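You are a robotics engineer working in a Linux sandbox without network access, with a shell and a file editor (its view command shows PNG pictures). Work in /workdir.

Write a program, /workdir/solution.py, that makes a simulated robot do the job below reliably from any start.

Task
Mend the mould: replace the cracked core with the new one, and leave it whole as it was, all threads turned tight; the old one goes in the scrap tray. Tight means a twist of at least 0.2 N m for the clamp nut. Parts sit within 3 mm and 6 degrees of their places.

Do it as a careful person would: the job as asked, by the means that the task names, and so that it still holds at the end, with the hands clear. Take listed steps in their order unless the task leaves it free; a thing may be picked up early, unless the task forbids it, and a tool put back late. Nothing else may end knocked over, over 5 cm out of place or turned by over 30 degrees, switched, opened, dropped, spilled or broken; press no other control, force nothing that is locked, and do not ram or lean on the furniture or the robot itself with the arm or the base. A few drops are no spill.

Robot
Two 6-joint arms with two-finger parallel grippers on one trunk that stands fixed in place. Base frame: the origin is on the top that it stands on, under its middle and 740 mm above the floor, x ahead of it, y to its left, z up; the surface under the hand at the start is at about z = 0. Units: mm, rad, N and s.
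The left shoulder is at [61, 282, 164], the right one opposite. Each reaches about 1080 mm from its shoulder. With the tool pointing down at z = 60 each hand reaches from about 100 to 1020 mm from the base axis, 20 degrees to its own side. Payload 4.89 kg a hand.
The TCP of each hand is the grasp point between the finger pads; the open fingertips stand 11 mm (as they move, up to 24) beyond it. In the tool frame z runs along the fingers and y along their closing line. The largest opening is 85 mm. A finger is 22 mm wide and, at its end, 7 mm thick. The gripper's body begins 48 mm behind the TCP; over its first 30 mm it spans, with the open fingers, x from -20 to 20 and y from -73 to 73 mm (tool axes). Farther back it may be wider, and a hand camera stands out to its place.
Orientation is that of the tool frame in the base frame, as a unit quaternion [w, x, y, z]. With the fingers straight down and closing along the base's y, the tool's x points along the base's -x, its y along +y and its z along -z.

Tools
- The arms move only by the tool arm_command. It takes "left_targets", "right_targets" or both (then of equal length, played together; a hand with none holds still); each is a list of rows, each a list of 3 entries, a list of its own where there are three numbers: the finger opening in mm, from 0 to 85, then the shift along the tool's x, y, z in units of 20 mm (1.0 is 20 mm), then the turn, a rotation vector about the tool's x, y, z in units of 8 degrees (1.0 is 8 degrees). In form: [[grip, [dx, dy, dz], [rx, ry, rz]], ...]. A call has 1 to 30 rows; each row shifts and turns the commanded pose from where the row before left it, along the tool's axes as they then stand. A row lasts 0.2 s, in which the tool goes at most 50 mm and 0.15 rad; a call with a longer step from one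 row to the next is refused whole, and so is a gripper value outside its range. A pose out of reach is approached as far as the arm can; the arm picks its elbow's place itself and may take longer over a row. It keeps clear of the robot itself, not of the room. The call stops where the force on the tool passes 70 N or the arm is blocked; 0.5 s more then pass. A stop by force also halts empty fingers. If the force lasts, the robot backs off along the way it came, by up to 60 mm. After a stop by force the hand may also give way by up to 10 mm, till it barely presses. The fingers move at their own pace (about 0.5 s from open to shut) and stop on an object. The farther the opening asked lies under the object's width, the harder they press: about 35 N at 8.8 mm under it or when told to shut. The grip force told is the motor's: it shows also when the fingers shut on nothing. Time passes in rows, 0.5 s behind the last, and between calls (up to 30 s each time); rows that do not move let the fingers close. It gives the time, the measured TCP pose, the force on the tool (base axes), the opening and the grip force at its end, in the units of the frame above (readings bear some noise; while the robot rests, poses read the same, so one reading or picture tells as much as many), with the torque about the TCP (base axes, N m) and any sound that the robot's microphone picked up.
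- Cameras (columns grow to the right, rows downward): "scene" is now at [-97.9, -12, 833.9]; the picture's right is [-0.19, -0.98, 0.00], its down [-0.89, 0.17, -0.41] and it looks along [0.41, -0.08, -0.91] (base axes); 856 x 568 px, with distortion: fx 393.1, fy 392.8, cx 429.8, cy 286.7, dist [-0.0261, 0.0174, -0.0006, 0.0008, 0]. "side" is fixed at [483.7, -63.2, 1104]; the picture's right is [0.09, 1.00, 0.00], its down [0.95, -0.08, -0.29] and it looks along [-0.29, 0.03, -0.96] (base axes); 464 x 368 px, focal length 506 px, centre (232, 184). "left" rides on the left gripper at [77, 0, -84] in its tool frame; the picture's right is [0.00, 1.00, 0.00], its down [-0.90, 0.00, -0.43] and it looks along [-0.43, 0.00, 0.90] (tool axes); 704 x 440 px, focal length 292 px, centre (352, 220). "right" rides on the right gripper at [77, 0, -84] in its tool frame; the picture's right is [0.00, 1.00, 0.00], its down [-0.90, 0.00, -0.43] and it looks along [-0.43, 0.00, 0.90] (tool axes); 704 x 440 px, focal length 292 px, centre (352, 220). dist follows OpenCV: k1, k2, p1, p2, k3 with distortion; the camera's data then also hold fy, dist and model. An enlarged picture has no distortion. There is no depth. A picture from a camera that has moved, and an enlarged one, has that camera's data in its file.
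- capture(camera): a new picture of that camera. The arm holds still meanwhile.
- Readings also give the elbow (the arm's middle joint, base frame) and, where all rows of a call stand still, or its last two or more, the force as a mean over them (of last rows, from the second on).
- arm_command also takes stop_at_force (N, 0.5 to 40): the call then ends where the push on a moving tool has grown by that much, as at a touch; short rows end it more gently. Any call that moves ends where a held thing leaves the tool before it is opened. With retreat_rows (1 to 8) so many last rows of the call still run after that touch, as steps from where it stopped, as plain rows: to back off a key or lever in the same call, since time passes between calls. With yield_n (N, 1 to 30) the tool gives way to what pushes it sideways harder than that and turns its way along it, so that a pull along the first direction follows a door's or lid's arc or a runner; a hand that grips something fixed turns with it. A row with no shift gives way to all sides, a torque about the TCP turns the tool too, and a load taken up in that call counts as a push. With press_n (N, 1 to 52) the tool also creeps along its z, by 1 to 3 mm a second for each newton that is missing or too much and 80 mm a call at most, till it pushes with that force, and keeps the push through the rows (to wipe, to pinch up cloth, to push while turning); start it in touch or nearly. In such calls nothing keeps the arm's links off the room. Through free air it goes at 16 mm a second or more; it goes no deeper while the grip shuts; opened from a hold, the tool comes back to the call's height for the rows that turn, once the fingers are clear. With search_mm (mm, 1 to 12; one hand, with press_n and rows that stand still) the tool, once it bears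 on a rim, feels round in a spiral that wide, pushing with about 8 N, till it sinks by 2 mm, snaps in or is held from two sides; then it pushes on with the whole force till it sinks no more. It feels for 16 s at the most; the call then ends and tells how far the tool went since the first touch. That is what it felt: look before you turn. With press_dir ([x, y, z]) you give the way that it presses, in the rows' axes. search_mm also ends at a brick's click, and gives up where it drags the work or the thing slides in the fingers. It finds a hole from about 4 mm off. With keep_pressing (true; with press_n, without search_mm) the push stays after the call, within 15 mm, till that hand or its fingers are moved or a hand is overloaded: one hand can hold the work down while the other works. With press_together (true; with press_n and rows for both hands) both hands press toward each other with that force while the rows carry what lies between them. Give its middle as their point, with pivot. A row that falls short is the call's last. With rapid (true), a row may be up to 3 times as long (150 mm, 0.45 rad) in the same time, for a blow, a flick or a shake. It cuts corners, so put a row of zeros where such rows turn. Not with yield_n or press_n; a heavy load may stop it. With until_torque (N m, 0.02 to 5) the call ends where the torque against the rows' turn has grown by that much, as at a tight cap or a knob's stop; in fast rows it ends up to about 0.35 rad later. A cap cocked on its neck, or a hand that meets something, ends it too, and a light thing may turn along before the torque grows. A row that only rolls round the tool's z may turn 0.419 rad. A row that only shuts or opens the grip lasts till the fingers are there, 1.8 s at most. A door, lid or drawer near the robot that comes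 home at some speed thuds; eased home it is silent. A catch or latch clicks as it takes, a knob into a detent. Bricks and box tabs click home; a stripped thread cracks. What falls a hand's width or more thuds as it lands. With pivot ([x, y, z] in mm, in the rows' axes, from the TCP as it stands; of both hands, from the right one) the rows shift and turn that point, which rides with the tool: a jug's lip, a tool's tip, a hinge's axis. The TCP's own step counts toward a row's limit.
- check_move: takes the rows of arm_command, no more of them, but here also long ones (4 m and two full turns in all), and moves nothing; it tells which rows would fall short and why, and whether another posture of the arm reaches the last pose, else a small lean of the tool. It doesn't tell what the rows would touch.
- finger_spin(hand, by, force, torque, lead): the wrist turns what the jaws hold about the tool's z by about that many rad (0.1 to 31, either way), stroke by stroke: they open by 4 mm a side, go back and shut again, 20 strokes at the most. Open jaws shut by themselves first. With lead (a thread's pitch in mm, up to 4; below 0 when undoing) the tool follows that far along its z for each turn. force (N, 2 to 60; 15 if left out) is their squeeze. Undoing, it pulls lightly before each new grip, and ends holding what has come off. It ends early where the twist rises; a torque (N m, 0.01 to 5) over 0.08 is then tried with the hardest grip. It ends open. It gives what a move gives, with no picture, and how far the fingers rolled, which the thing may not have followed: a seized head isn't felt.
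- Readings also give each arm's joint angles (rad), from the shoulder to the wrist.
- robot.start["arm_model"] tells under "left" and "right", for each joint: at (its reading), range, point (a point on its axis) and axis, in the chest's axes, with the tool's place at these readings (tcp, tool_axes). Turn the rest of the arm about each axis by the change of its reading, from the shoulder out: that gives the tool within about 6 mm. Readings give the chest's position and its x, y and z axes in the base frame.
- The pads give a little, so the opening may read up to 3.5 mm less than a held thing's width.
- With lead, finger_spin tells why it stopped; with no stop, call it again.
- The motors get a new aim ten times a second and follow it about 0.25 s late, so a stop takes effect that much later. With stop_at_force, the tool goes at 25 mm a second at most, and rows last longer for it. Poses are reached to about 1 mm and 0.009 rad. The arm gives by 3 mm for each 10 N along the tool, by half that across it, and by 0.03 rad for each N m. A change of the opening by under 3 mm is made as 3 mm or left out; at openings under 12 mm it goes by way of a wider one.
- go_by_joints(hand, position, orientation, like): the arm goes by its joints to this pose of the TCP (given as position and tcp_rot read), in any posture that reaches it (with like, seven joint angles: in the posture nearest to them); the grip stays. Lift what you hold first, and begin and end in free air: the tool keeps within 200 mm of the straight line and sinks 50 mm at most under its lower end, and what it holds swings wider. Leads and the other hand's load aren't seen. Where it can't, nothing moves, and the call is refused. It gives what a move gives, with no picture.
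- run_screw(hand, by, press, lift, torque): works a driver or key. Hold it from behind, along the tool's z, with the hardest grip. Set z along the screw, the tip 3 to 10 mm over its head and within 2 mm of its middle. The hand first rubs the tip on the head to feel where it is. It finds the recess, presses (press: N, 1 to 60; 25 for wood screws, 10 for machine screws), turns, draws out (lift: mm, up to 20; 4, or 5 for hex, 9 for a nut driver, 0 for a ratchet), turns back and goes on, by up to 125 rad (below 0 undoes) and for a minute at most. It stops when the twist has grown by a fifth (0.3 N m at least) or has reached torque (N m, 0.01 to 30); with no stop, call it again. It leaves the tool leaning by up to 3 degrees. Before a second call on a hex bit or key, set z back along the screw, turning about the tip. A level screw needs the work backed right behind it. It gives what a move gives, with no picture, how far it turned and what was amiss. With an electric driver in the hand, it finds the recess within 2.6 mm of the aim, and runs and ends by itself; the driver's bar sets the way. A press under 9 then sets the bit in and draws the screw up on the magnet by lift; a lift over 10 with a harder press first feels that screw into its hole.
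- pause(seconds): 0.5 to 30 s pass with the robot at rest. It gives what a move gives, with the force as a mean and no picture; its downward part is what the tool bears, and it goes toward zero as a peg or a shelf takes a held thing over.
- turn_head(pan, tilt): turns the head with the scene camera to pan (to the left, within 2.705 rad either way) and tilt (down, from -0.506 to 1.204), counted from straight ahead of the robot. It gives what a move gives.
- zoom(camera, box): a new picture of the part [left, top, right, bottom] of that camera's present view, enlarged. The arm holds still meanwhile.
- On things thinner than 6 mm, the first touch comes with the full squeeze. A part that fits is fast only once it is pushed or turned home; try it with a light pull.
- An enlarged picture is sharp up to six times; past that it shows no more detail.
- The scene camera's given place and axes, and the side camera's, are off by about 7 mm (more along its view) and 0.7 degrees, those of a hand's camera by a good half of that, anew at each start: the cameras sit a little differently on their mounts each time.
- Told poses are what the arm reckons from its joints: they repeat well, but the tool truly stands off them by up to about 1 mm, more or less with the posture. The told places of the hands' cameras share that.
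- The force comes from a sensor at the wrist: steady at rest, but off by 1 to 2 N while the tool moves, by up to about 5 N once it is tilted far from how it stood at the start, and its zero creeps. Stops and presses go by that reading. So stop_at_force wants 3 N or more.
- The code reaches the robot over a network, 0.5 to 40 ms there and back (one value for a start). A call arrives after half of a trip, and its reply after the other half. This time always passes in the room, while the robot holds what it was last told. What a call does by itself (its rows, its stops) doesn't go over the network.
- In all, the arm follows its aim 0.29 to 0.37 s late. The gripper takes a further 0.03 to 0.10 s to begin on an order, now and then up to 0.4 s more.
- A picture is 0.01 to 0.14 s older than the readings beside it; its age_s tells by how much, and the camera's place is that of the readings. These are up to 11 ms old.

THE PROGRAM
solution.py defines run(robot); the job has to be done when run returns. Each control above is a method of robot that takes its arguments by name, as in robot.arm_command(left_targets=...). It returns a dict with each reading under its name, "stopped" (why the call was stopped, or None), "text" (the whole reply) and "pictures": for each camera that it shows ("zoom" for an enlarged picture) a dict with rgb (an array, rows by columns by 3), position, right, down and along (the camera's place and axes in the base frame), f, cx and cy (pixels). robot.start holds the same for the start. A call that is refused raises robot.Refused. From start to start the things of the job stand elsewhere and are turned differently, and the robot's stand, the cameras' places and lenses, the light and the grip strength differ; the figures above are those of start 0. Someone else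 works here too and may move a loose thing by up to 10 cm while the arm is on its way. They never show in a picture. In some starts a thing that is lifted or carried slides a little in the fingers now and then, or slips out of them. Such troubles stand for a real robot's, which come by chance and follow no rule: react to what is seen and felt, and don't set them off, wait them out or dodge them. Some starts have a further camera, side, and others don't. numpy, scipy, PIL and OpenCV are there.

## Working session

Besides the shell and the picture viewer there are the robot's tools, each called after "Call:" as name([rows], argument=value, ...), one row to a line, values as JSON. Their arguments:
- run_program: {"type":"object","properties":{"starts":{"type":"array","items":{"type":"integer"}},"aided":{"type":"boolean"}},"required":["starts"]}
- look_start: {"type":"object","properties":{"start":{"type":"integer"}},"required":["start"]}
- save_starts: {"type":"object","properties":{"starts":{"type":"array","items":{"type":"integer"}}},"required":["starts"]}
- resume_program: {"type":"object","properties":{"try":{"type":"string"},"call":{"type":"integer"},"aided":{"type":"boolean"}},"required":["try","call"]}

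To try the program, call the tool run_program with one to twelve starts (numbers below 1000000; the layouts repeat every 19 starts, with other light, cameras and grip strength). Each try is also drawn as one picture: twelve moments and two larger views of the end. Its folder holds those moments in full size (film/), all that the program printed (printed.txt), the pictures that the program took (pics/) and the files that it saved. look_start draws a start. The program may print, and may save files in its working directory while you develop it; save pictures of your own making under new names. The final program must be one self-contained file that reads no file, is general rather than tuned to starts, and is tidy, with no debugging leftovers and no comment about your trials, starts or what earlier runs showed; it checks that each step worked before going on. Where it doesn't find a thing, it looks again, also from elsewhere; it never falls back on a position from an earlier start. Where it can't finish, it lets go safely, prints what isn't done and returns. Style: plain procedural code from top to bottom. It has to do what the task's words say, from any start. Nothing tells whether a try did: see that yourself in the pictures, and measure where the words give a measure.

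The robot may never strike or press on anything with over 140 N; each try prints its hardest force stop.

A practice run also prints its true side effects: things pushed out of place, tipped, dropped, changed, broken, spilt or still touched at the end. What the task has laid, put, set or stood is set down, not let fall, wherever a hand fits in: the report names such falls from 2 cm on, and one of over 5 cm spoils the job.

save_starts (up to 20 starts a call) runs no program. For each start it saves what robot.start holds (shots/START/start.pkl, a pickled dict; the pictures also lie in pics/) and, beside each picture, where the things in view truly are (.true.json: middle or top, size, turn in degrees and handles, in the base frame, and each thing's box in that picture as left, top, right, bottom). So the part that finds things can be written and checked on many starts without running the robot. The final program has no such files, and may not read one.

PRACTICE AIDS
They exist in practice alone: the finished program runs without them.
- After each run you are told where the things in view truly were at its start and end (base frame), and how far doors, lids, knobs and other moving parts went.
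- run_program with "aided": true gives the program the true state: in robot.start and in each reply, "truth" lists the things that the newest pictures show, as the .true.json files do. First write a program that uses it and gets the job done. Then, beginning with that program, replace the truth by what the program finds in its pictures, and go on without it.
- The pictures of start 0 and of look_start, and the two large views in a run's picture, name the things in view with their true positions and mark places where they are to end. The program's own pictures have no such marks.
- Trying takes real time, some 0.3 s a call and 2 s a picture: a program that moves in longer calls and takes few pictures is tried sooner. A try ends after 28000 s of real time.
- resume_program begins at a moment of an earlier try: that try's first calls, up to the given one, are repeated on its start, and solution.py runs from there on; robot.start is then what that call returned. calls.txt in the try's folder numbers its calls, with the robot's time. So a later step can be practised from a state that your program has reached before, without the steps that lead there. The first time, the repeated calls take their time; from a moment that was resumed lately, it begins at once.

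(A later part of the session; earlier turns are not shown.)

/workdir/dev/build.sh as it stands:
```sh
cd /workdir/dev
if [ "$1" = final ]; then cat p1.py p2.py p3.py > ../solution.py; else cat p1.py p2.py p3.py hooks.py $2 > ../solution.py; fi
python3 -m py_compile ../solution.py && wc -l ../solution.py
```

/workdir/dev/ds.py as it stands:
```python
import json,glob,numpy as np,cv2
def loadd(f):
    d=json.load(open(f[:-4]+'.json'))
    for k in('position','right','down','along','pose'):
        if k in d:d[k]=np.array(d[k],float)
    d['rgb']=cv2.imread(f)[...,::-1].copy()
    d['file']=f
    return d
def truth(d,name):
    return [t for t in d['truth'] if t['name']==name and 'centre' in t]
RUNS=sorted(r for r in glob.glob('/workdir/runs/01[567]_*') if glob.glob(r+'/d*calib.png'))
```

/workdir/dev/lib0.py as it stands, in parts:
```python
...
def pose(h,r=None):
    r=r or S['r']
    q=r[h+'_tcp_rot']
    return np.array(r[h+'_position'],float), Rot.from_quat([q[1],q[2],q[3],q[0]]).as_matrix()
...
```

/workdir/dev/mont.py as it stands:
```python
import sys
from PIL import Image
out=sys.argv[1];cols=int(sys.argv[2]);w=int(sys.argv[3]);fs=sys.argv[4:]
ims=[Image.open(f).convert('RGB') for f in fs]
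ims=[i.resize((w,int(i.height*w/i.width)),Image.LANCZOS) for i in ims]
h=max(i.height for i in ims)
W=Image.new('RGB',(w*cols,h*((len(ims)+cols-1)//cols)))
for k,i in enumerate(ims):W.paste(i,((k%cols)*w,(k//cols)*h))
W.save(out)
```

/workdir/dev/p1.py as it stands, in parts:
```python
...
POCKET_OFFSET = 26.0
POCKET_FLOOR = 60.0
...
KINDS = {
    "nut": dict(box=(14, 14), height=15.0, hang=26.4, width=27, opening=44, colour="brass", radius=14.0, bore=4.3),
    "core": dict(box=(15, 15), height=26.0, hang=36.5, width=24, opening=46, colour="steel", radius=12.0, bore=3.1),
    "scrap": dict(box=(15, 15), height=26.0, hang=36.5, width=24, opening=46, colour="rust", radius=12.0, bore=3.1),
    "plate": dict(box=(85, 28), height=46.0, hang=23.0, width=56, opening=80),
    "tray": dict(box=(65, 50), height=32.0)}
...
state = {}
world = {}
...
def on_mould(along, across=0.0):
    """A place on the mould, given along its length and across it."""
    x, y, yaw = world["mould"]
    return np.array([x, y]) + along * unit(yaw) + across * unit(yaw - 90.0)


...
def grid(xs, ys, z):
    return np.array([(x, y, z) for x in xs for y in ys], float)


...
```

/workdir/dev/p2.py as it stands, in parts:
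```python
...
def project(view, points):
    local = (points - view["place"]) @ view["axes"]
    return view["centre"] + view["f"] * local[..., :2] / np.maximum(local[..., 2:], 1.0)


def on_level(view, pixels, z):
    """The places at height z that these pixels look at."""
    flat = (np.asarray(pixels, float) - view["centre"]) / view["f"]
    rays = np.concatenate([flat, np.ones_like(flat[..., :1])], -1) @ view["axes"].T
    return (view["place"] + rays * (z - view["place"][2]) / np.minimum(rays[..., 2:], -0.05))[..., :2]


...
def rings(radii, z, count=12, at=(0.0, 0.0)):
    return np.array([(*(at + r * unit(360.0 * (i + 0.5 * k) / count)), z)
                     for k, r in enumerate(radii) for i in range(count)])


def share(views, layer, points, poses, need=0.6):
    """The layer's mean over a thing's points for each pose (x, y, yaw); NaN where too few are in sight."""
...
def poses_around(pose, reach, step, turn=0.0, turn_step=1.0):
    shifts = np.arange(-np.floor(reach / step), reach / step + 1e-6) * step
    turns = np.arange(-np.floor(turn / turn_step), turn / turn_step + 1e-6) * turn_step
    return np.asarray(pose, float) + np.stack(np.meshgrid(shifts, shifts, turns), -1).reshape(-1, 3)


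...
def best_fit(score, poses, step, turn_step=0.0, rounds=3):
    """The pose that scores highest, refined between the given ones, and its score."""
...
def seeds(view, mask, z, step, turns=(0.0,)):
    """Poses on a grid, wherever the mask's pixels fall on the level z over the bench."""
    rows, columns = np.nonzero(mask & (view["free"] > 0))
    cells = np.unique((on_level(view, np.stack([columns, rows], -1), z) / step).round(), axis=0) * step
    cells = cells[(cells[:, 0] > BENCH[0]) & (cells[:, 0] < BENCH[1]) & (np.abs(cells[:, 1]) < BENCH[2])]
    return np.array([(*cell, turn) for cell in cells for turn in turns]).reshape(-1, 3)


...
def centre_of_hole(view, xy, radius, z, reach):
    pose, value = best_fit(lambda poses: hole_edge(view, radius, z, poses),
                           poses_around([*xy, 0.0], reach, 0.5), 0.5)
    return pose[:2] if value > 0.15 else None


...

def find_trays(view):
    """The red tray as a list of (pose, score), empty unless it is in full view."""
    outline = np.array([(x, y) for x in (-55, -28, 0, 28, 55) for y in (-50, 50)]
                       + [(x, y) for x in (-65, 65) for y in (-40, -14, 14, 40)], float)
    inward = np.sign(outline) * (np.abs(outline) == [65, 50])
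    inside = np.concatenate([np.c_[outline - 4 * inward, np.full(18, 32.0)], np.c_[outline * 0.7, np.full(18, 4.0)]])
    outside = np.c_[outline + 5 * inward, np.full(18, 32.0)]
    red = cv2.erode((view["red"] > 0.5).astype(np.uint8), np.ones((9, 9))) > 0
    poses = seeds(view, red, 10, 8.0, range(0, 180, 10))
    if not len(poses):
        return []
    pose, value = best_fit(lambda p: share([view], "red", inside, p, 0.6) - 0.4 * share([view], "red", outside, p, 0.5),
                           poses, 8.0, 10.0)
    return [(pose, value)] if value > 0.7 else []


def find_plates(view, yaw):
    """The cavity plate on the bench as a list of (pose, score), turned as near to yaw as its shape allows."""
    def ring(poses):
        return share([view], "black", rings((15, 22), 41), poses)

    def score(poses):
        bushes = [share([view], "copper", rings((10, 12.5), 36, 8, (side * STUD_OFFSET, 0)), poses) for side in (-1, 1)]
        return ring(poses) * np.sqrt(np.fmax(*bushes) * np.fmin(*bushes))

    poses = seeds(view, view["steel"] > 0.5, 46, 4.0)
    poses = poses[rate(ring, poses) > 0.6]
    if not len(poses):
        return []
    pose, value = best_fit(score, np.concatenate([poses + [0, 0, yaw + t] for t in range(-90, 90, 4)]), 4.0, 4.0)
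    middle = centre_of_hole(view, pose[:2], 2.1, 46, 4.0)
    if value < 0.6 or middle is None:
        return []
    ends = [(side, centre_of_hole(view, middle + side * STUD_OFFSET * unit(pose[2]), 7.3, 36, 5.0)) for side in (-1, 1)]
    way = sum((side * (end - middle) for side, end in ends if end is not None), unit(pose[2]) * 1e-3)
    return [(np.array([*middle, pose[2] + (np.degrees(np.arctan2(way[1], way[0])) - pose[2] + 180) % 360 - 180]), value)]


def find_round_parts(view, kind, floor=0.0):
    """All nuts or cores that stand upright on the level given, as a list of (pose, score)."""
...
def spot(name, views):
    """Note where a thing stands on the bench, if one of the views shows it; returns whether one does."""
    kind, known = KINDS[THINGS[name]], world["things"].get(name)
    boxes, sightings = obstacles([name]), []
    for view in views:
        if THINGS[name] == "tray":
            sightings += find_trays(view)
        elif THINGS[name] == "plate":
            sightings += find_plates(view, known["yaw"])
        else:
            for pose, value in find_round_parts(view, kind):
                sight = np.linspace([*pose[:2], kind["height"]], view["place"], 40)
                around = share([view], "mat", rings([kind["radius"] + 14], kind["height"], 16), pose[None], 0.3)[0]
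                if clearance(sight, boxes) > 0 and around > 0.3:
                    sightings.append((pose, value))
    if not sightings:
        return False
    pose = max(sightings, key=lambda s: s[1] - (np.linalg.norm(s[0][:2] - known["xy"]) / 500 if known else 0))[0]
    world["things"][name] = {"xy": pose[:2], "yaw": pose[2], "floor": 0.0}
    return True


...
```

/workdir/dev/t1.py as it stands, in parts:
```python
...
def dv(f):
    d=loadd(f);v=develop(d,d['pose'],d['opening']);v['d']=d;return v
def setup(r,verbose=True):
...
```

View /workdir/start0/pics/000_scene.png

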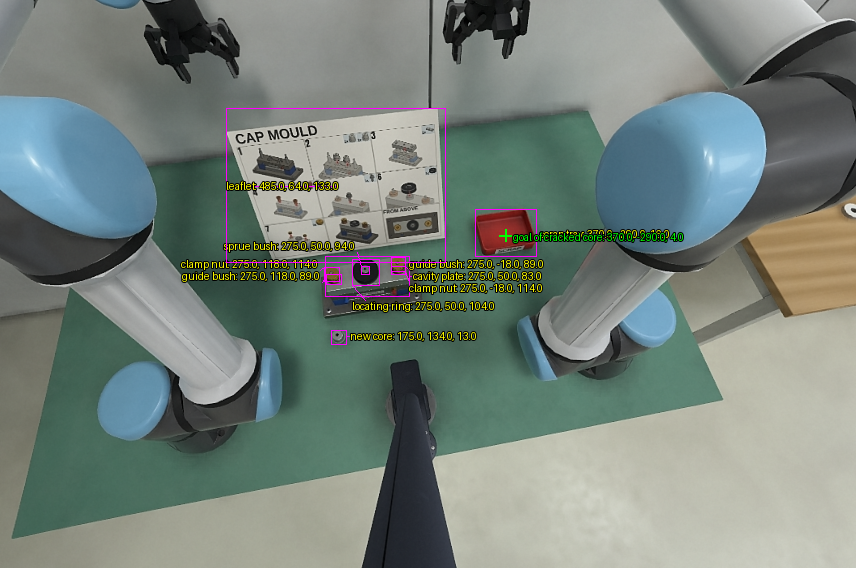

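```bash
cd /workdir/dev; python3 - <<'E'
s=open('p2.py').read()
s=s.replace('''                sight = np.linspace([*pose[:2], kind["height"]], view["place"], 40)
''','''                top = np.array([*pose[:2], kind["height"]])
                behind = on_level(view, project(view, top), 14.0)
                sight = np.linspace([*behind, 14.0], view["place"], 60)
''')
open('p2.py','w').write(s)
E
time python3 t1.py
cat > t2.py <<'E'
from t1 import *
r='/workdir/runs/015_start1'
S,C,T=setup(r)
print(world['mould'],state['mount'])
def tr(v,n):return [np.array(t['centre']) for t in truth(v['d'],n)]
for f in sorted(glob.glob(r+'/d*hover_clampnut.png')+glob.glob(r+'/d*placed_clampnut.png')):
    v=dv(f);print(f[-28:],[(p[:2],round(s,2)) for p,s in find_round_parts(v,KINDS['nut'])],tr(v,'clamp nut'))
for f in sorted(glob.glob(r+'/d*hover_cavityplate.png')+glob.glob(r+'/d*placed_cavityplate.png')):
    v=dv(f);print(f[-28:],find_plates(v,90),[(t['centre'],t['yaw']) for t in truth(v['d'],'cavity plate')])
for f in sorted(glob.glob(r+'/d*cores.png')+glob.glob(r+'/d*overcracked.png')+glob.glob(r+'/d*coredone.png')):
    v=dv(f)
    places = np.array([(*on_mould(side * POCKET_OFFSET), 0.0) for side in (-1, 1)])
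    print(f[-28:],share([v], "rust", rings((6, 9), POCKET_FLOOR + 26), places).round(2).tolist(),[ (lambda h:None if h is None else (h-p[:2]).round(2).tolist())(centre_of_hole(v,p[:2],3.1,86,5)) for p in places])
for f in sorted(glob.glob(r+'/d*platedone.png')):
    v=dv(f)
    for a,z,b in((0,116,2.1),(-68,106,7.3),(68,106,7.3)):
        h=centre_of_hole(v,on_mould(a),b,z,5);print('plate',a,None if h is None else h-on_mould(a))
for f in sorted(glob.glob(r+'/d*nutdone.png')):
    v=dv(f)
    for a in(-68,68):
        h=centre_of_hole(v,on_mould(a),4.3,121,5);print('nut',a,None if h is None else h-on_mould(a))
for f in sorted(glob.glob(r+'/d*traydone.png')):
    v=dv(f);print(find_round_parts(v,KINDS['scrap'],4.0),tr(v,'cracked core'),find_trays(v),tr(v,'scrap tray'))
E
time python3 t2.py
```

```text
/015_start1 leaflet [ 1.  -1.8  0. ] scrap tray [-2  0] [-4 -2] [-3  7] [-2 13] [1 5] [4 5] - - | new core [0 2] [-1  1] [0 1] [0 2] [0 0] [0 0] [0 0] - | 
     hover [-0.1  0.7]
016_start11 leaflet [-14.3  -8.8  10.2] scrap tray [-6  0] [-3  9] [2 5] [ 0 -1] [2 5] - [-11   1] - | new core [-3  1] [-2  1] [0 0] [-1  1] [-1  1] [-1  0] [-2  1] [-1  1] | 
     hover [-0.9  0.6] [-0.7  0. ] [-0.2  0. ] [-0.8  0.2] [-0.7  0.2] [-0.6  0.2] [-0.7  0. ] [-0.6  0.4]
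016_start16 leaflet [ 1.3 -5.1 -0.4] scrap tray [-4 -1] [-6  5] [-2  7] [1 0] - - - - | new core [ 2 -1] [-1 -1] - [1 0] [ 0 -1] [ 0 -1] - [0 0] | 
     hover 
/016_start8 leaflet [ 0.4 -3.1  0.1] scrap tray [-3 -3] [-4  2] [4 6] [ 2 -2] [4 7] - [-1  1] [7 6] | new core [-1 -1] [ 1 -1] [ 2 -1] [ 1 -1] - [ 2 -1] - - | 
     hover [ 0.2 -0.1] [-0.2 -0.2] [-0.2 -0.3] [0.1 0. ] [0.1 0.1] [-0.5 -0.5] [-0.4 -0.2] [-0.3 -0.1]
017_start10 leaflet [ 4.3 -8.7  0.6] scrap tray [-3 -4] [-7  4] [1 6] [ 1 -1] - - [-5  8] - | new core [3 0] [-1  0] [1 2] [4 2] [-1  1] - [-1  0] [-1  1] | 
     hover [0.3 0.1] [-0.3  0.1] [-0.4 -0.1] [ 0.2 -0.8] [ 0.1 -0.4] [ 0.  -0.3] [ 0.2 -0.4] [0.4 0.1]
017_start12 leaflet [ 1.6 -4.1  1.1] scrap tray [-1 -2] [1 7] [5 1] [3 0] [-28 -19] - - - | new core [ 0 -1] [1 0] [ 1 -1] [ 0 -1] [ 1 -1] - [1 0] - | 
     hover [ 0.2 -0.3] [-0.4 -0.9] [-0.5 -1.1] [-0.2  0.1] [-0.5  0. ] [-0.1 -0.4] [ 0.  -0.2] [-0.1 -0.8]
017_start13 leaflet [ 6.4  2.4 -0.3] scrap tray [-1  3] [0 6] [0 5] [ 4 -1] - - [-1  2] - | new core [2 1] [1 2] [2 2] [3 1] [1 2] - [1 2] - | 
     hover [1.4 1. ] [1.4 0.6] [1.4 0.7] [1.6 1.6] [1.6 1.4] [1.5 1.1] [1.6 1.1] [1.6 1.1]
017_start15 leaflet [ 2.1 -4.9  0.3] scrap tray [-1 -2] [0 4] [2 4] [ 2 -1] - - [-2 12] - | new core [1 0] [0 0] [0 0] - - - [0 0] [0 0] | 
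     hover [0.3 0.2] [ 0.6 -0.9] [ 0.5 -0.7] [ 0.1 -0.2] [ 0.3 -0.4] [ 0.6 -0.1]
017_start17 leaflet [-4.  -4.6 -0.1] scrap tray - - [7 5] [16  4] [11  3] - - - | new core [-2  1] [-4  0] - - - [-1  0] [-2  0] [-2  1] | 
     hover 
/017_start2 leaflet [-0.4 -0.8 -0.5] scrap tray [-3 -1] [1 4] [5 4] [6 1] [-1  5] - [-1  7] - | new core [-1  1] [-1  1] [0 0] [0 0] [0 1] - - [0 1] | 
     hover [-0.2  0.5] [-0.5  0.1] [-0.4  0. ] [ 0.1 -0.1] [0.2 0.1] [-0.7 -0.1] [-0.8 -0.1] [-0.7  0.4]
/017_start3 leaflet [-0.   6.  -0.2] scrap tray [-2 -2] [4 4] [ 4 -2] [ 5 -2] - - - - | new core [-2  1] [1 1] [ 2 -1] [ 0 -1] [1 0] [1 0] - - | 
     hover [ 0.1 -0.5] - - [ 0.1 -0.4] [-0.3 -0.3] [-0.2 -0.1] [ 0.  -0.2] [-0.3 -0.1] [-0.7 -0.2]
/017_start4 leaflet [-0.5  0.   0.2] scrap tray [-4  0] [-2  7] [3 6] [-1 -1] - - [0 9] - | new core [-2  0] [0 0] [-1 -1] [-3 -2] [ 0 -1] [ 0 -1] - [ 0 -1] | 
     hover [-0.3  0.8] [0.2 0.6] [0.1 0.8] [-0.1  0.7] [0.  0.5] [-0.2  0.6] [0.2 0.3] [0.1 0.6] [-0.2  0.4]
/017_start5 leaflet [ 0.9 -4.4 -0.3] scrap tray [-2 -3] [-4  6] [-1  2] [ 0 -1] - - [-3  9] - | new core [1 0] [0 0] [-2  0] [-1  1] [-2  0] - [-1  0] - | 
     hover 
/017_start6 leaflet [ 0.6 -4.8 -0.1] scrap tray [-1 -1] [-5  3] [-1  6] [2 1] [-5 -7] - - - | new core [0 0] [-2  0] [-1  0] [0 0] [-1  0] - [-2  1] - | 
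     hover [-0.5  0.8] [0.4 0.1] [0.1 0.1] [0.3 0.1] [0.2 0.2] [ 0.1 -0.2] [ 0.2 -0.1] [ 0.1 -0.3]
/017_start7 leaflet [ 2.5 -2.5 -0.4] scrap tray [-2 -2] [-6 -1] - [1 1] - - [-5  2] - | new core [2 0] [-2  1] [-1  3] [2 3] [-2  1] - [-2  1] - | 
     hover [-0.1  1.2] [-0.6  0.8] [-0.5  0.8] [0.2 0.2] [0.1 0.1] [-0.7  0.5] [-0.6  0.3] [-0.7  0.2]
/017_start9 leaflet [-0.4 -4.9  0.1] scrap tray [-5 -1] [-3  0] [0 5] [ 1 -2] [-3 -1] - [-1 -1] - | new core [-1  0] [-3  0] [-2  2] [0 1] [-1  1] - [-2  0] - | 
     hover [0.1 0.2] [-0.6 -0.2] [-0.6 -0.2] [-0.8 -0.1] [-0.8  0.3] [-0.8  0.1] [-0.9 -0.1] [-1.1  0.5]
[225.2 150.2  90. ] [ 1.3 -3.6 -7.5 -0.   0.   0. ]
rt1/d023_placed_clampnut.png [(array([121.4, 140.5]), 1.0)] [array([225., 218., 114.]), array([121., 140.,   8.])]
rt1/d029_placed_clampnut.png [(array([380.8, 100.4]), 1.0), (array([525. , 115.8]), 0.75)] [array([381., 100.,   8.]), array([121., 140.,   8.])]
art1/d055_hover_clampnut.png [(array([121.4, 140.3]), 1.0)] [array([381., 100.,   8.]), array([121., 140.,   8.])]
art1/d061_hover_clampnut.png [(array([380.6, 100.1]), 1.0)] [array([381., 100.,   8.]), array([225.,  82., 114.])]
/d034_placed_cavityplate.png [(array([340.9, -20. ,  29.8]), 1.0)] [([341.0, -20.0, 13.0], -150.0)]
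1/d049_hover_cavityplate.png [(array([341. , -20. ,  29.8]), 1.0)] [([341.0, -20.0, 13.0], -150.0)]
ns/015_start1/d035_cores.png [0.9399999976158142, 0.0] [[0.0, -0.25], [-0.12, -0.31]]
ns/015_start1/d036_cores.png [0.7699999809265137, 0.0] [[-2.81, -3.69], [-0.12, -0.25]]
_start1/d037_overcracked.png [0.9900000095367432, 0.0] [[-0.19, -0.12], [-0.19, -0.25]]
015_start1/d048_coredone.png [0.0, 0.0] [[0.06, 0.31], [0.0, 0.25]]
plate 0 [ 0.2 -0.5]
plate -68 [ 0.2 -0.2]
plate 68 [0.  0.1]
nut -68 [0.4 0.2]
nut 68 None
nut -68 [ 0.4 -0.4]
nut 68 [0.6 0.1]
[(array([ 321.2, -190.1,    0. ]), 0.9975993633270264)] [array([ 321., -191.,   17.])] [(array([ 317. , -159. ,   96.2]), 0.8035883903503418)] [array([ 320., -190.,   16.])]
real	1m43.305s
user	1m45.542s
sys	0m2.444s

real	0m9.538s
user	0m8.870s
sys	0m0.753s
```

```bash
cd /workdir/runs/015_start1; python3 ../../dev/mont.py /tmp/m.png 2 704 d040*.png d042*.png d001*.png d004*.png; cd ../../dev; cat > t3.py <<'E'
from t1 import *
r='/workdir/runs/015_start1'
S,C,T=setup(r)
ims=[]
for f in sorted(glob.glob(r+'/d04[012]*.png')):
    v=dv(f);print(v['d']['pose'],find_trays(v),[(t['centre'],t['yaw']) for t in truth(v['d'],'scrap tray')])
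    ims.append(np.hstack([v['red'],v['free']]))
cv2.imwrite('/tmp/l.png',(np.vstack(ims)*255).astype(np.uint8))
E
python3 t3.py
```

```text
[ 320.2 -190.8   79.3   90.     0.1] [(array([ 318., -188.,   90.]), 0.9519701600074768)] [([320.0, -190.0, 16.0], -90.0)]
[ 320.7 -190.5   40.2   89.8    0.1] [(array([ 335., -206.,    5.]), 0.8332083225250244)] [([320.0, -190.0, 16.0], -90.0)]
[ 320.2 -190.5  110.    89.8    0.2] [(array([ 317. , -159. ,   96.2]), 0.8035883903503418)] [([320.0, -190.0, 16.0], -90.0)]
```

View /tmp/m.png

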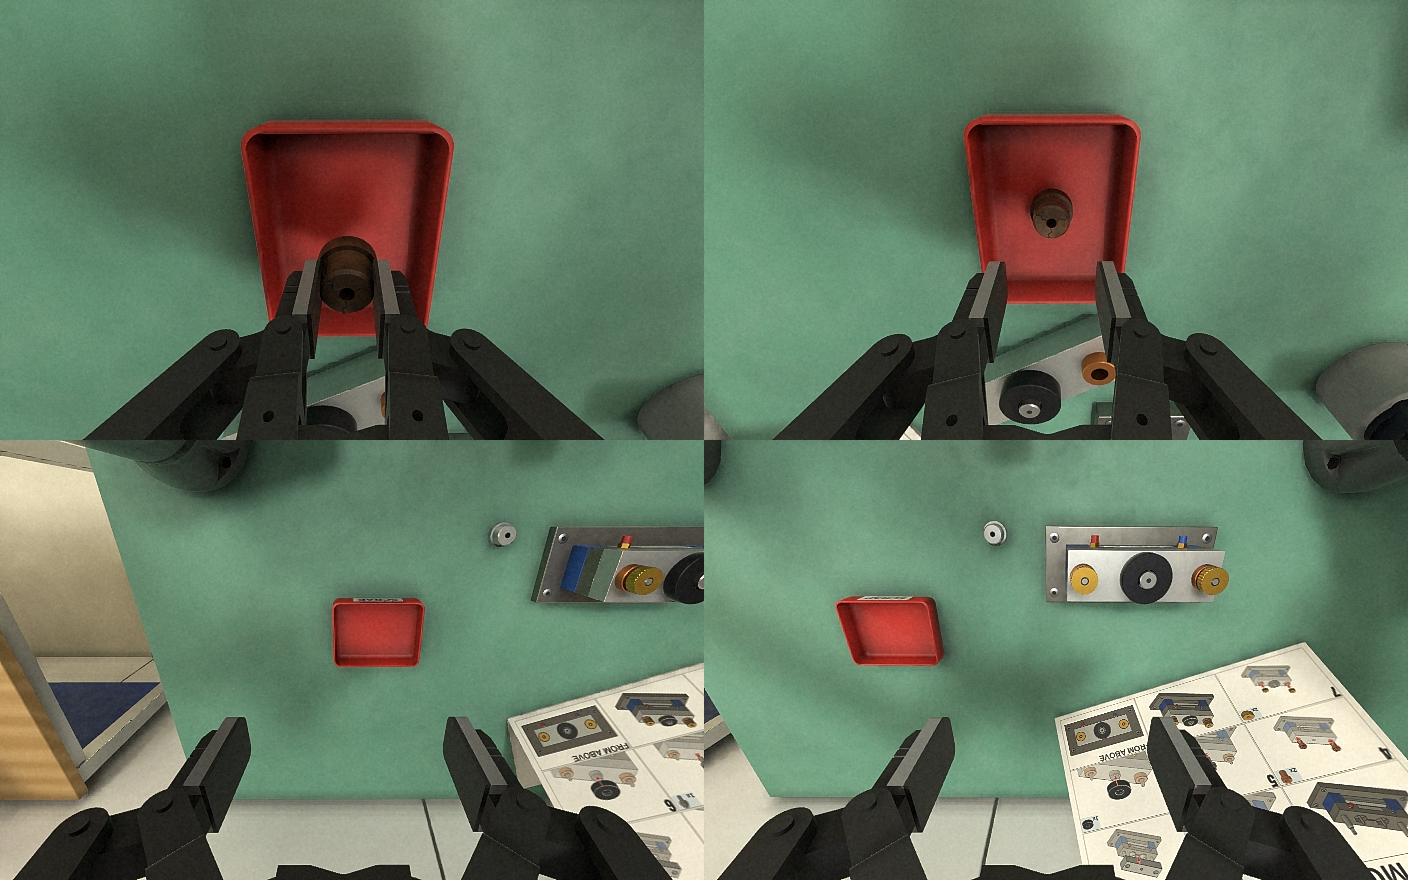

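View /tmp/l.png

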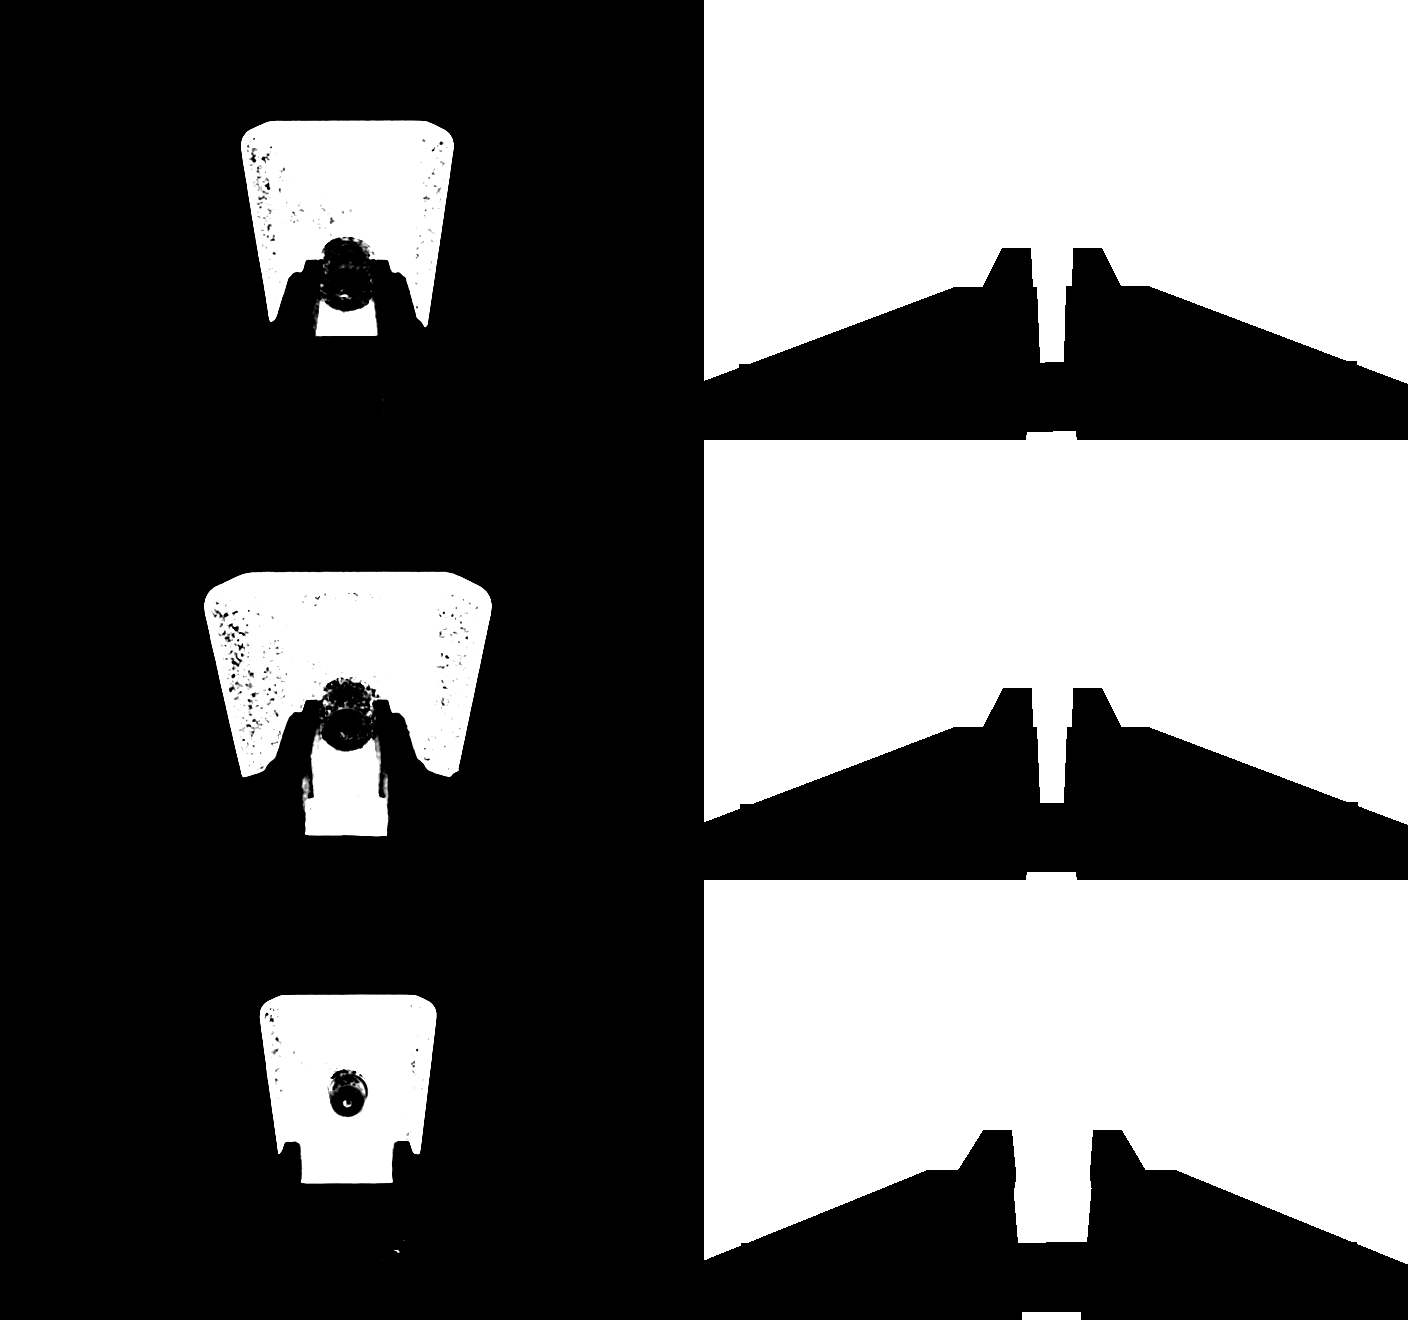

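```bash
cd /workdir/dev; python3 - <<'E'
s=open('p2.py').read()
a=s.index('def find_trays(view):');b=s.index('def find_plates')
s=s[:a]+'''def find_trays(view):
    """The red tray as a list of (pose, score), empty unless its outline is well in view."""
    def walls(out, z):
        ends = [grid([side * (65 + out)], np.linspace(-40, 40, 9), z) for side in (-1, 1)]
        return ends + [grid(np.linspace(-55, 55, 9), [side * (50 + out)], z) for side in (-1, 1)]

    def score(poses):
        sides = []
        for inner, upper, lower in zip(zip(walls(-3, 32), walls(-7, 2)), walls(3, 32), walls(3, 0)):
            beyond = np.fmin(share([view], "red", upper, poses, 0.2), share([view], "red", lower, poses, 0.2))
            sides.append(share([view], "red", np.concatenate(inner), poses, 0.2) - beyond)
        return np.nan_to_num(sides, nan=0.4).mean(0)

    red = cv2.erode((view["red"] > 0.5).astype(np.uint8), np.ones((7, 7))) > 0
    places = seeds(view, red, 16.0, 8.0)
    if len(places) < 30:
        return []
    pose, value = best_fit(score, poses_around([*np.median(places, 0)[:2], 90.0], 42, 6, 90, 7.5), 6.0, 7.5)
    return [(pose, value)] if value > 0.7 else []


'''+s[b:]
open('p2.py','w').write(s)
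E
python3 t3.py
cat > t4.py <<'E'
from t1 import *
import pickle,os
for r in RUNS:
    S,C,T=setup(r)
    o=[]
    t0=time.time()
    for v in S+C[:4]:
        f=find_trays(v)
        o.append(str(np.array([*(f[0][0][:2]-T['scrap tray']['centre'][:2]),(f[0][0][2]-T['scrap tray']['yaw']+90)%180-90,f[0][1]*100]).round().astype(int).tolist()).replace(' ','') if f else '-')
    print(r[-11:],' '.join(o),round((time.time()-t0)/10,2))
E
python3 t4.py
```

```text
[ 320.2 -190.8   79.3   90.     0.1] [(array([ 319.2, -191.5,   93.8]), 0.9208930134773254)] [([320.0, -190.0, 16.0], -90.0)]
[ 320.7 -190.5   40.2   89.8    0.1] [(array([ 320.8, -192.8,   90. ]), 0.8500000238418579)] [([320.0, -190.0, 16.0], -90.0)]
[ 320.2 -190.5  110.    89.8    0.2] [(array([ 321.5, -190.5,   89.1]), 1.0)] [([320.0, -190.0, 16.0], -90.0)]
/015_start1 [1,2,1,100] [0,0,0,100] [1,2,0,100] [0,0,2,79] [1,0,0,99] [1,0,-1,100] [14,10,-90,70] - [7,7,12,78] - 0.11
016_start11 [-3,1,-1,92] - [2,-1,0,100] [0,-1,0,100] [2,-1,0,83] - - [0,-9,-75,79] 0.1
016_start16 [1,0,0,94] [-2,0,0,95] [-3,2,0,100] [-1,2,-1,100] - - [-5,-6,-2,85] - 0.06
/016_start8 [-2,-1,1,100] [0,1,0,100] [2,1,0,100] [2,0,-1,100] [2,1,-1,100] - [0,0,2,100] - 0.1
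017_start10 [3,-2,-1,95] [-2,-1,-1,96] [-2,1,0,100] [3,0,-1,100] - - [-6,-7,-3,81] - 0.06
017_start12 [-1,0,0,100] [0,2,1,93] [1,0,0,93] [1,0,1,92] [3,0,2,76] - - - 0.06
017_start13 [1,1,-1,93] [-1,3,-1,93] [2,3,1,90] [3,1,0,100] - - [-3,0,-3,76] - 0.06
017_start15 [0,0,-1,100] [0,1,0,100] [1,0,0,100] [0,0,0,100] - - [1,2,0,82] - 0.05
017_start17 [-4,-2,1,85] [-6,-6,5,85] [-5,2,0,85] [3,2,0,97] [-2,1,-1,85] - - - 0.06
/017_start2 [-1,0,1,100] [-2,1,0,100] [2,0,0,100] [2,0,0,100] [-2,-5,-1,85] - [-3,-6,0,85] - 0.09
/017_start3 [-2,-1,0,100] [2,0,0,100] [4,-3,-1,91] [3,-2,-1,93] [7,-4,4,85] - - - 0.07
/017_start4 [-2,1,1,100] [1,2,0,100] [2,0,1,100] [1,0,0,100] - - [0,-2,-1,85] - 0.08
/017_start5 [0,-2,-1,100] [-1,0,-1,100] [-2,0,0,100] [0,0,0,100] - - [-2,-6,0,81] - 0.07
/017_start6 [-1,0,-1,100] [-2,2,-1,100] [-1,1,-1,100] [2,1,-1,100] [1,-4,-1,85] - - - 0.09
/017_start7 [-1,0,0,100] [-5,0,-1,94] - [1,2,-1,100] - - [-8,-8,-6,74] - 0.08
/017_start9 [-2,0,-1,100] [-2,0,-1,90] [-1,1,-1,92] [1,0,0,100] [-2,1,1,93] - [-3,1,1,86] - 0.13
```

```bash
cd /workdir/dev; sed -i 's/return \[(pose, value)\] if value > 0.7 else \[\]/return [(pose, value)] if value > 0.8 else []/' p2.py; sh build.sh
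```

```text
1210 ../solution.py
```

Call:
run_program(starts=[0,1,3,5,6,15], aided=true)

```text
start 0: the program ran to its end; ended at 300 s after 148 calls; force stops 0; side effects: mould nut0 on the floor; picture: runs/018_start0/film.png
truly, at the start (base frame, mm): new core middle [175.0, 134.0, 13.0], turned -77.0 degrees; cavity plate middle [275.0, 50.0, 83.0], turned -90.0 degrees; sprue bush middle [275.0, 50.0, 94.0], turned -90.0 degrees; locating ring middle [275.0, 50.0, 104.0], turned -90.0 degrees; guide bush middle [275.0, 118.0, 89.0], turned -90.0 degrees; guide bush middle [275.0, -18.0, 89.0], turned -90.0 degrees; clamp nut middle [275.0, 118.0, 114.0], turned -90.0 degrees; clamp nut middle [275.0, -18.0, 114.0], turned -90.0 degrees; scrap tray top [370.0, -290.0, 4.0], turned -90.0 degrees; leaflet middle [485.0, 64.0, 133.0], turned -91.0 degrees; scrap tray middle [370.0, -290.0, 16.0], turned -90.0 degrees
truly, at the end (base frame, mm): new core middle [175.0, 134.0, 13.0], turned -77.0 degrees; cavity plate middle [275.0, 50.0, 83.0], turned -90.0 degrees; sprue bush middle [275.0, 50.0, 94.0], turned -90.0 degrees; locating ring middle [275.0, 50.0, 104.0], turned -90.0 degrees; guide bush middle [275.0, 118.0, 89.0], turned -90.0 degrees; guide bush middle [275.0, -18.0, 89.0], turned -90.0 degrees; clamp nut middle [509.0, 1557.0, -726.0], turned -63.0 degrees; clamp nut middle [280.0, -119.0, 8.0], turned -46.0 degrees; scrap tray top [370.0, -290.0, 4.0], turned -90.0 degrees; leaflet middle [485.0, 64.0, 133.0], turned -91.0 degrees
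SLIP second nut 238.9 [277.8 192.9 162.5 196.    0.1]
Stopped: the second nut is not to be found. Not done: cracked core in the scrap tray; new core in its pocket; cavity plate back on; first nut tight; second nut tight.

start 1: the program ran to its end; ended at 603 s after 280 calls; force stops 0; side effects: none; picture: runs/018_start1/film.png
truly, at the start (base frame, mm): new core middle [185.0, -29.0, 13.0], turned 56.0 degrees; cavity plate middle [225.0, 150.0, 83.0], turned -90.0 degrees; sprue bush middle [225.0, 150.0, 94.0], turned -90.0 degrees; locating ring middle [225.0, 150.0, 104.0], turned -90.0 degrees; guide bush middle [225.0, 218.0, 89.0], turned -90.0 degrees; guide bush middle [225.0, 82.0, 89.0], turned -90.0 degrees; clamp nut middle [225.0, 218.0, 114.0], turned -90.0 degrees; clamp nut middle [225.0, 82.0, 114.0], turned -90.0 degrees; scrap tray top [320.0, -190.0, 4.0], turned -90.0 degrees; leaflet middle [504.0, 282.0, 133.0], turned -69.0 degrees; scrap tray middle [320.0, -190.0, 16.0], turned -90.0 degrees
truly, at the end (base frame, mm): new core middle [225.0, 124.0, 73.0], turned 56.0 degrees; cavity plate middle [225.0, 151.0, 83.0], turned -90.0 degrees; sprue bush middle [225.0, 150.0, 94.0], turned -90.0 degrees; locating ring middle [225.0, 151.0, 104.0], turned -90.0 degrees; guide bush middle [225.0, 218.0, 89.0], turned -109.0 degrees; guide bush middle [225.0, 82.0, 89.0], turned -87.0 degrees; clamp nut middle [225.0, 218.0, 113.0], turned -41.0 degrees; clamp nut middle [225.0, 82.0, 113.0], turned 176.0 degrees; cracked core middle [321.0, -192.0, 17.0], turned -90.0 degrees; scrap tray top [320.0, -190.0, 4.0], turned -90.0 degrees; leaflet middle [504.0, 282.0, 133.0], turned -69.0 degrees
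Done: the mould is whole with the new core, and the cracked one is in the scrap tray.

start 3: the program ran to its end; ended at 587 s after 276 calls; force stops 0; side effects: none; picture: runs/018_start3/film.png
truly, at the start (base frame, mm): new core middle [330.0, 45.0, 13.0], turned -173.0 degrees; cavity plate middle [225.0, 150.0, 83.0], turned -90.0 degrees; sprue bush middle [225.0, 150.0, 94.0], turned -90.0 degrees; locating ring middle [225.0, 150.0, 104.0], turned -90.0 degrees; guide bush middle [225.0, 218.0, 89.0], turned -90.0 degrees; guide bush middle [225.0, 82.0, 89.0], turned -90.0 degrees; clamp nut middle [225.0, 218.0, 114.0], turned -90.0 degrees; clamp nut middle [225.0, 82.0, 114.0], turned -90.0 degrees; scrap tray top [202.0, -184.0, 4.0], turned 99.0 degrees; leaflet middle [503.0, 143.0, 133.0], turned -96.0 degrees; scrap tray middle [202.0, -184.0, 16.0], turned 99.0 degrees
truly, at the end (base frame, mm): new core middle [225.0, 124.0, 73.0], turned 172.0 degrees; cavity plate middle [225.0, 149.0, 83.0], turned -90.0 degrees; sprue bush middle [225.0, 149.0, 94.0], turned -90.0 degrees; locating ring middle [225.0, 149.0, 104.0], turned -90.0 degrees; guide bush middle [225.0, 218.0, 89.0], turned -90.0 degrees; guide bush middle [225.0, 82.0, 89.0], turned -90.0 degrees; clamp nut middle [225.0, 218.0, 113.0], turned 137.0 degrees; clamp nut middle [225.0, 82.0, 113.0], turned -50.0 degrees; cracked core middle [202.0, -185.0, 17.0], turned -81.0 degrees; scrap tray top [202.0, -184.0, 4.0], turned 99.0 degrees; leaflet middle [503.0, 143.0, 133.0], turned -96.0 degrees
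Done: the mould is whole with the new core, and the cracked one is in the scrap tray.

start 5: the program ran to its end; ended at 583 s after 280 calls; force stops 0; side effects: none; picture: runs/018_start5/film.png
truly, at the start (base frame, mm): new core middle [89.0, -23.0, 13.0], turned -44.0 degrees; cavity plate middle [175.0, 200.0, 83.0], turned -90.0 degrees; sprue bush middle [175.0, 200.0, 94.0], turned -90.0 degrees; locating ring middle [175.0, 200.0, 104.0], turned -90.0 degrees; guide bush middle [175.0, 268.0, 89.0], turned -90.0 degrees; guide bush middle [175.0, 132.0, 89.0], turned -90.0 degrees; clamp nut middle [175.0, 268.0, 114.0], turned -90.0 degrees; clamp nut middle [175.0, 132.0, 114.0], turned -90.0 degrees; scrap tray top [270.0, -140.0, 4.0], turned -90.0 degrees; leaflet middle [390.0, 317.0, 133.0], turned -82.0 degrees
truly, at the end (base frame, mm): new core middle [175.0, 174.0, 73.0], turned -119.0 degrees; cavity plate middle [175.0, 200.0, 83.0], turned -90.0 degrees; sprue bush middle [175.0, 199.0, 94.0], turned -90.0 degrees; locating ring middle [175.0, 200.0, 104.0], turned -90.0 degrees; guide bush middle [175.0, 268.0, 89.0], turned -89.0 degrees; guide bush middle [175.0, 132.0, 89.0], turned -88.0 degrees; clamp nut middle [175.0, 268.0, 113.0], turned 144.0 degrees; clamp nut middle [175.0, 132.0, 113.0], turned -41.0 degrees; cracked core middle [269.0, -138.0, 17.0], turned -91.0 degrees; scrap tray top [270.0, -140.0, 4.0], turned -90.0 degrees; leaflet middle [390.0, 317.0, 133.0], turned -82.0 degrees
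Done: the mould is whole with the new core, and the cracked one is in the scrap tray.

start 6: the program ran to its end; ended at 362 s after 175 calls; force stops 0; side effects: none; picture: runs/018_start6/film.png
truly, at the start (base frame, mm): new core middle [351.0, -70.0, 13.0], turned 16.0 degrees; cavity plate middle [325.0, 100.0, 83.0], turned -90.0 degrees; sprue bush middle [325.0, 100.0, 94.0], turned -90.0 degrees; locating ring middle [325.0, 100.0, 104.0], turned -90.0 degrees; guide bush middle [325.0, 168.0, 89.0], turned -90.0 degrees; guide bush middle [325.0, 32.0, 89.0], turned -90.0 degrees; clamp nut middle [325.0, 168.0, 114.0], turned -90.0 degrees; clamp nut middle [325.0, 32.0, 114.0], turned -90.0 degrees; scrap tray top [250.0, -215.0, 4.0], turned 30.0 degrees; leaflet middle [562.0, 33.0, 133.0], turned -95.0 degrees; scrap tray middle [250.0, -215.0, 16.0], turned 30.0 degrees
truly, at the end (base frame, mm): sound core middle [325.0, 126.0, 73.0], turned -90.0 degrees; new core middle [351.0, -70.0, 13.0], turned 16.0 degrees; cavity plate middle [160.0, 99.0, 13.0], turned -90.0 degrees; sprue bush middle [160.0, 99.0, 24.0], turned -90.0 degrees; locating ring middle [160.0, 99.0, 34.0], turned -90.0 degrees; guide bush middle [160.0, 168.0, 19.0], turned -90.0 degrees; guide bush middle [160.0, 32.0, 19.0], turned -90.0 degrees; clamp nut middle [319.0, 300.0, 8.0], turned 29.0 degrees; clamp nut middle [220.0, -60.0, 8.0], turned 45.0 degrees; cracked core middle [325.0, 74.0, 73.0], turned -90.0 degrees; scrap tray top [250.0, -215.0, 4.0], turned 30.0 degrees
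SLIP cracked core 295.9 [325.3  74.6 119.3  89.7   0.1]
Stopped: the cracked core is not to be found. Not done: cracked core in the scrap tray; new core in its pocket; cavity plate back on; first nut tight; second nut tight.

start 15: the program ran to its end; ended at 613 s after 278 calls; force stops 0; side effects: none; picture: runs/018_start15/film.png
truly, at the start (base frame, mm): new core middle [122.0, 13.0, 13.0], turned -61.0 degrees; cavity plate middle [175.0, 150.0, 83.0], turned -90.0 degrees; sprue bush middle [175.0, 150.0, 94.0], turned -90.0 degrees; locating ring middle [175.0, 150.0, 104.0], turned -90.0 degrees; guide bush middle [175.0, 218.0, 89.0], turned -90.0 degrees; guide bush middle [175.0, 82.0, 89.0], turned -90.0 degrees; clamp nut middle [175.0, 218.0, 114.0], turned -90.0 degrees; clamp nut middle [175.0, 82.0, 114.0], turned -90.0 degrees; scrap tray top [270.0, -190.0, 4.0], turned -90.0 degrees; leaflet middle [481.0, 34.0, 133.0], turned -95.0 degrees; scrap tray middle [270.0, -190.0, 16.0], turned -90.0 degrees
truly, at the end (base frame, mm): new core middle [175.0, 124.0, 73.0], turned -16.0 degrees; cavity plate middle [175.0, 149.0, 83.0], turned -90.0 degrees; sprue bush middle [175.0, 149.0, 94.0], turned -90.0 degrees; locating ring middle [175.0, 149.0, 104.0], turned -90.0 degrees; guide bush middle [175.0, 218.0, 89.0], turned -94.0 degrees; guide bush middle [175.0, 82.0, 89.0], turned -94.0 degrees; clamp nut middle [175.0, 218.0, 113.0], turned 142.0 degrees; clamp nut middle [175.0, 82.0, 113.0], turned 136.0 degrees; cracked core middle [271.0, -190.0, 17.0], turned -90.0 degrees; scrap tray top [270.0, -190.0, 4.0], turned -90.0 degrees; leaflet middle [481.0, 34.0, 133.0], turned -95.0 degrees
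Done: the mould is whole with the new core, and the cracked one is in the scrap tray.
```

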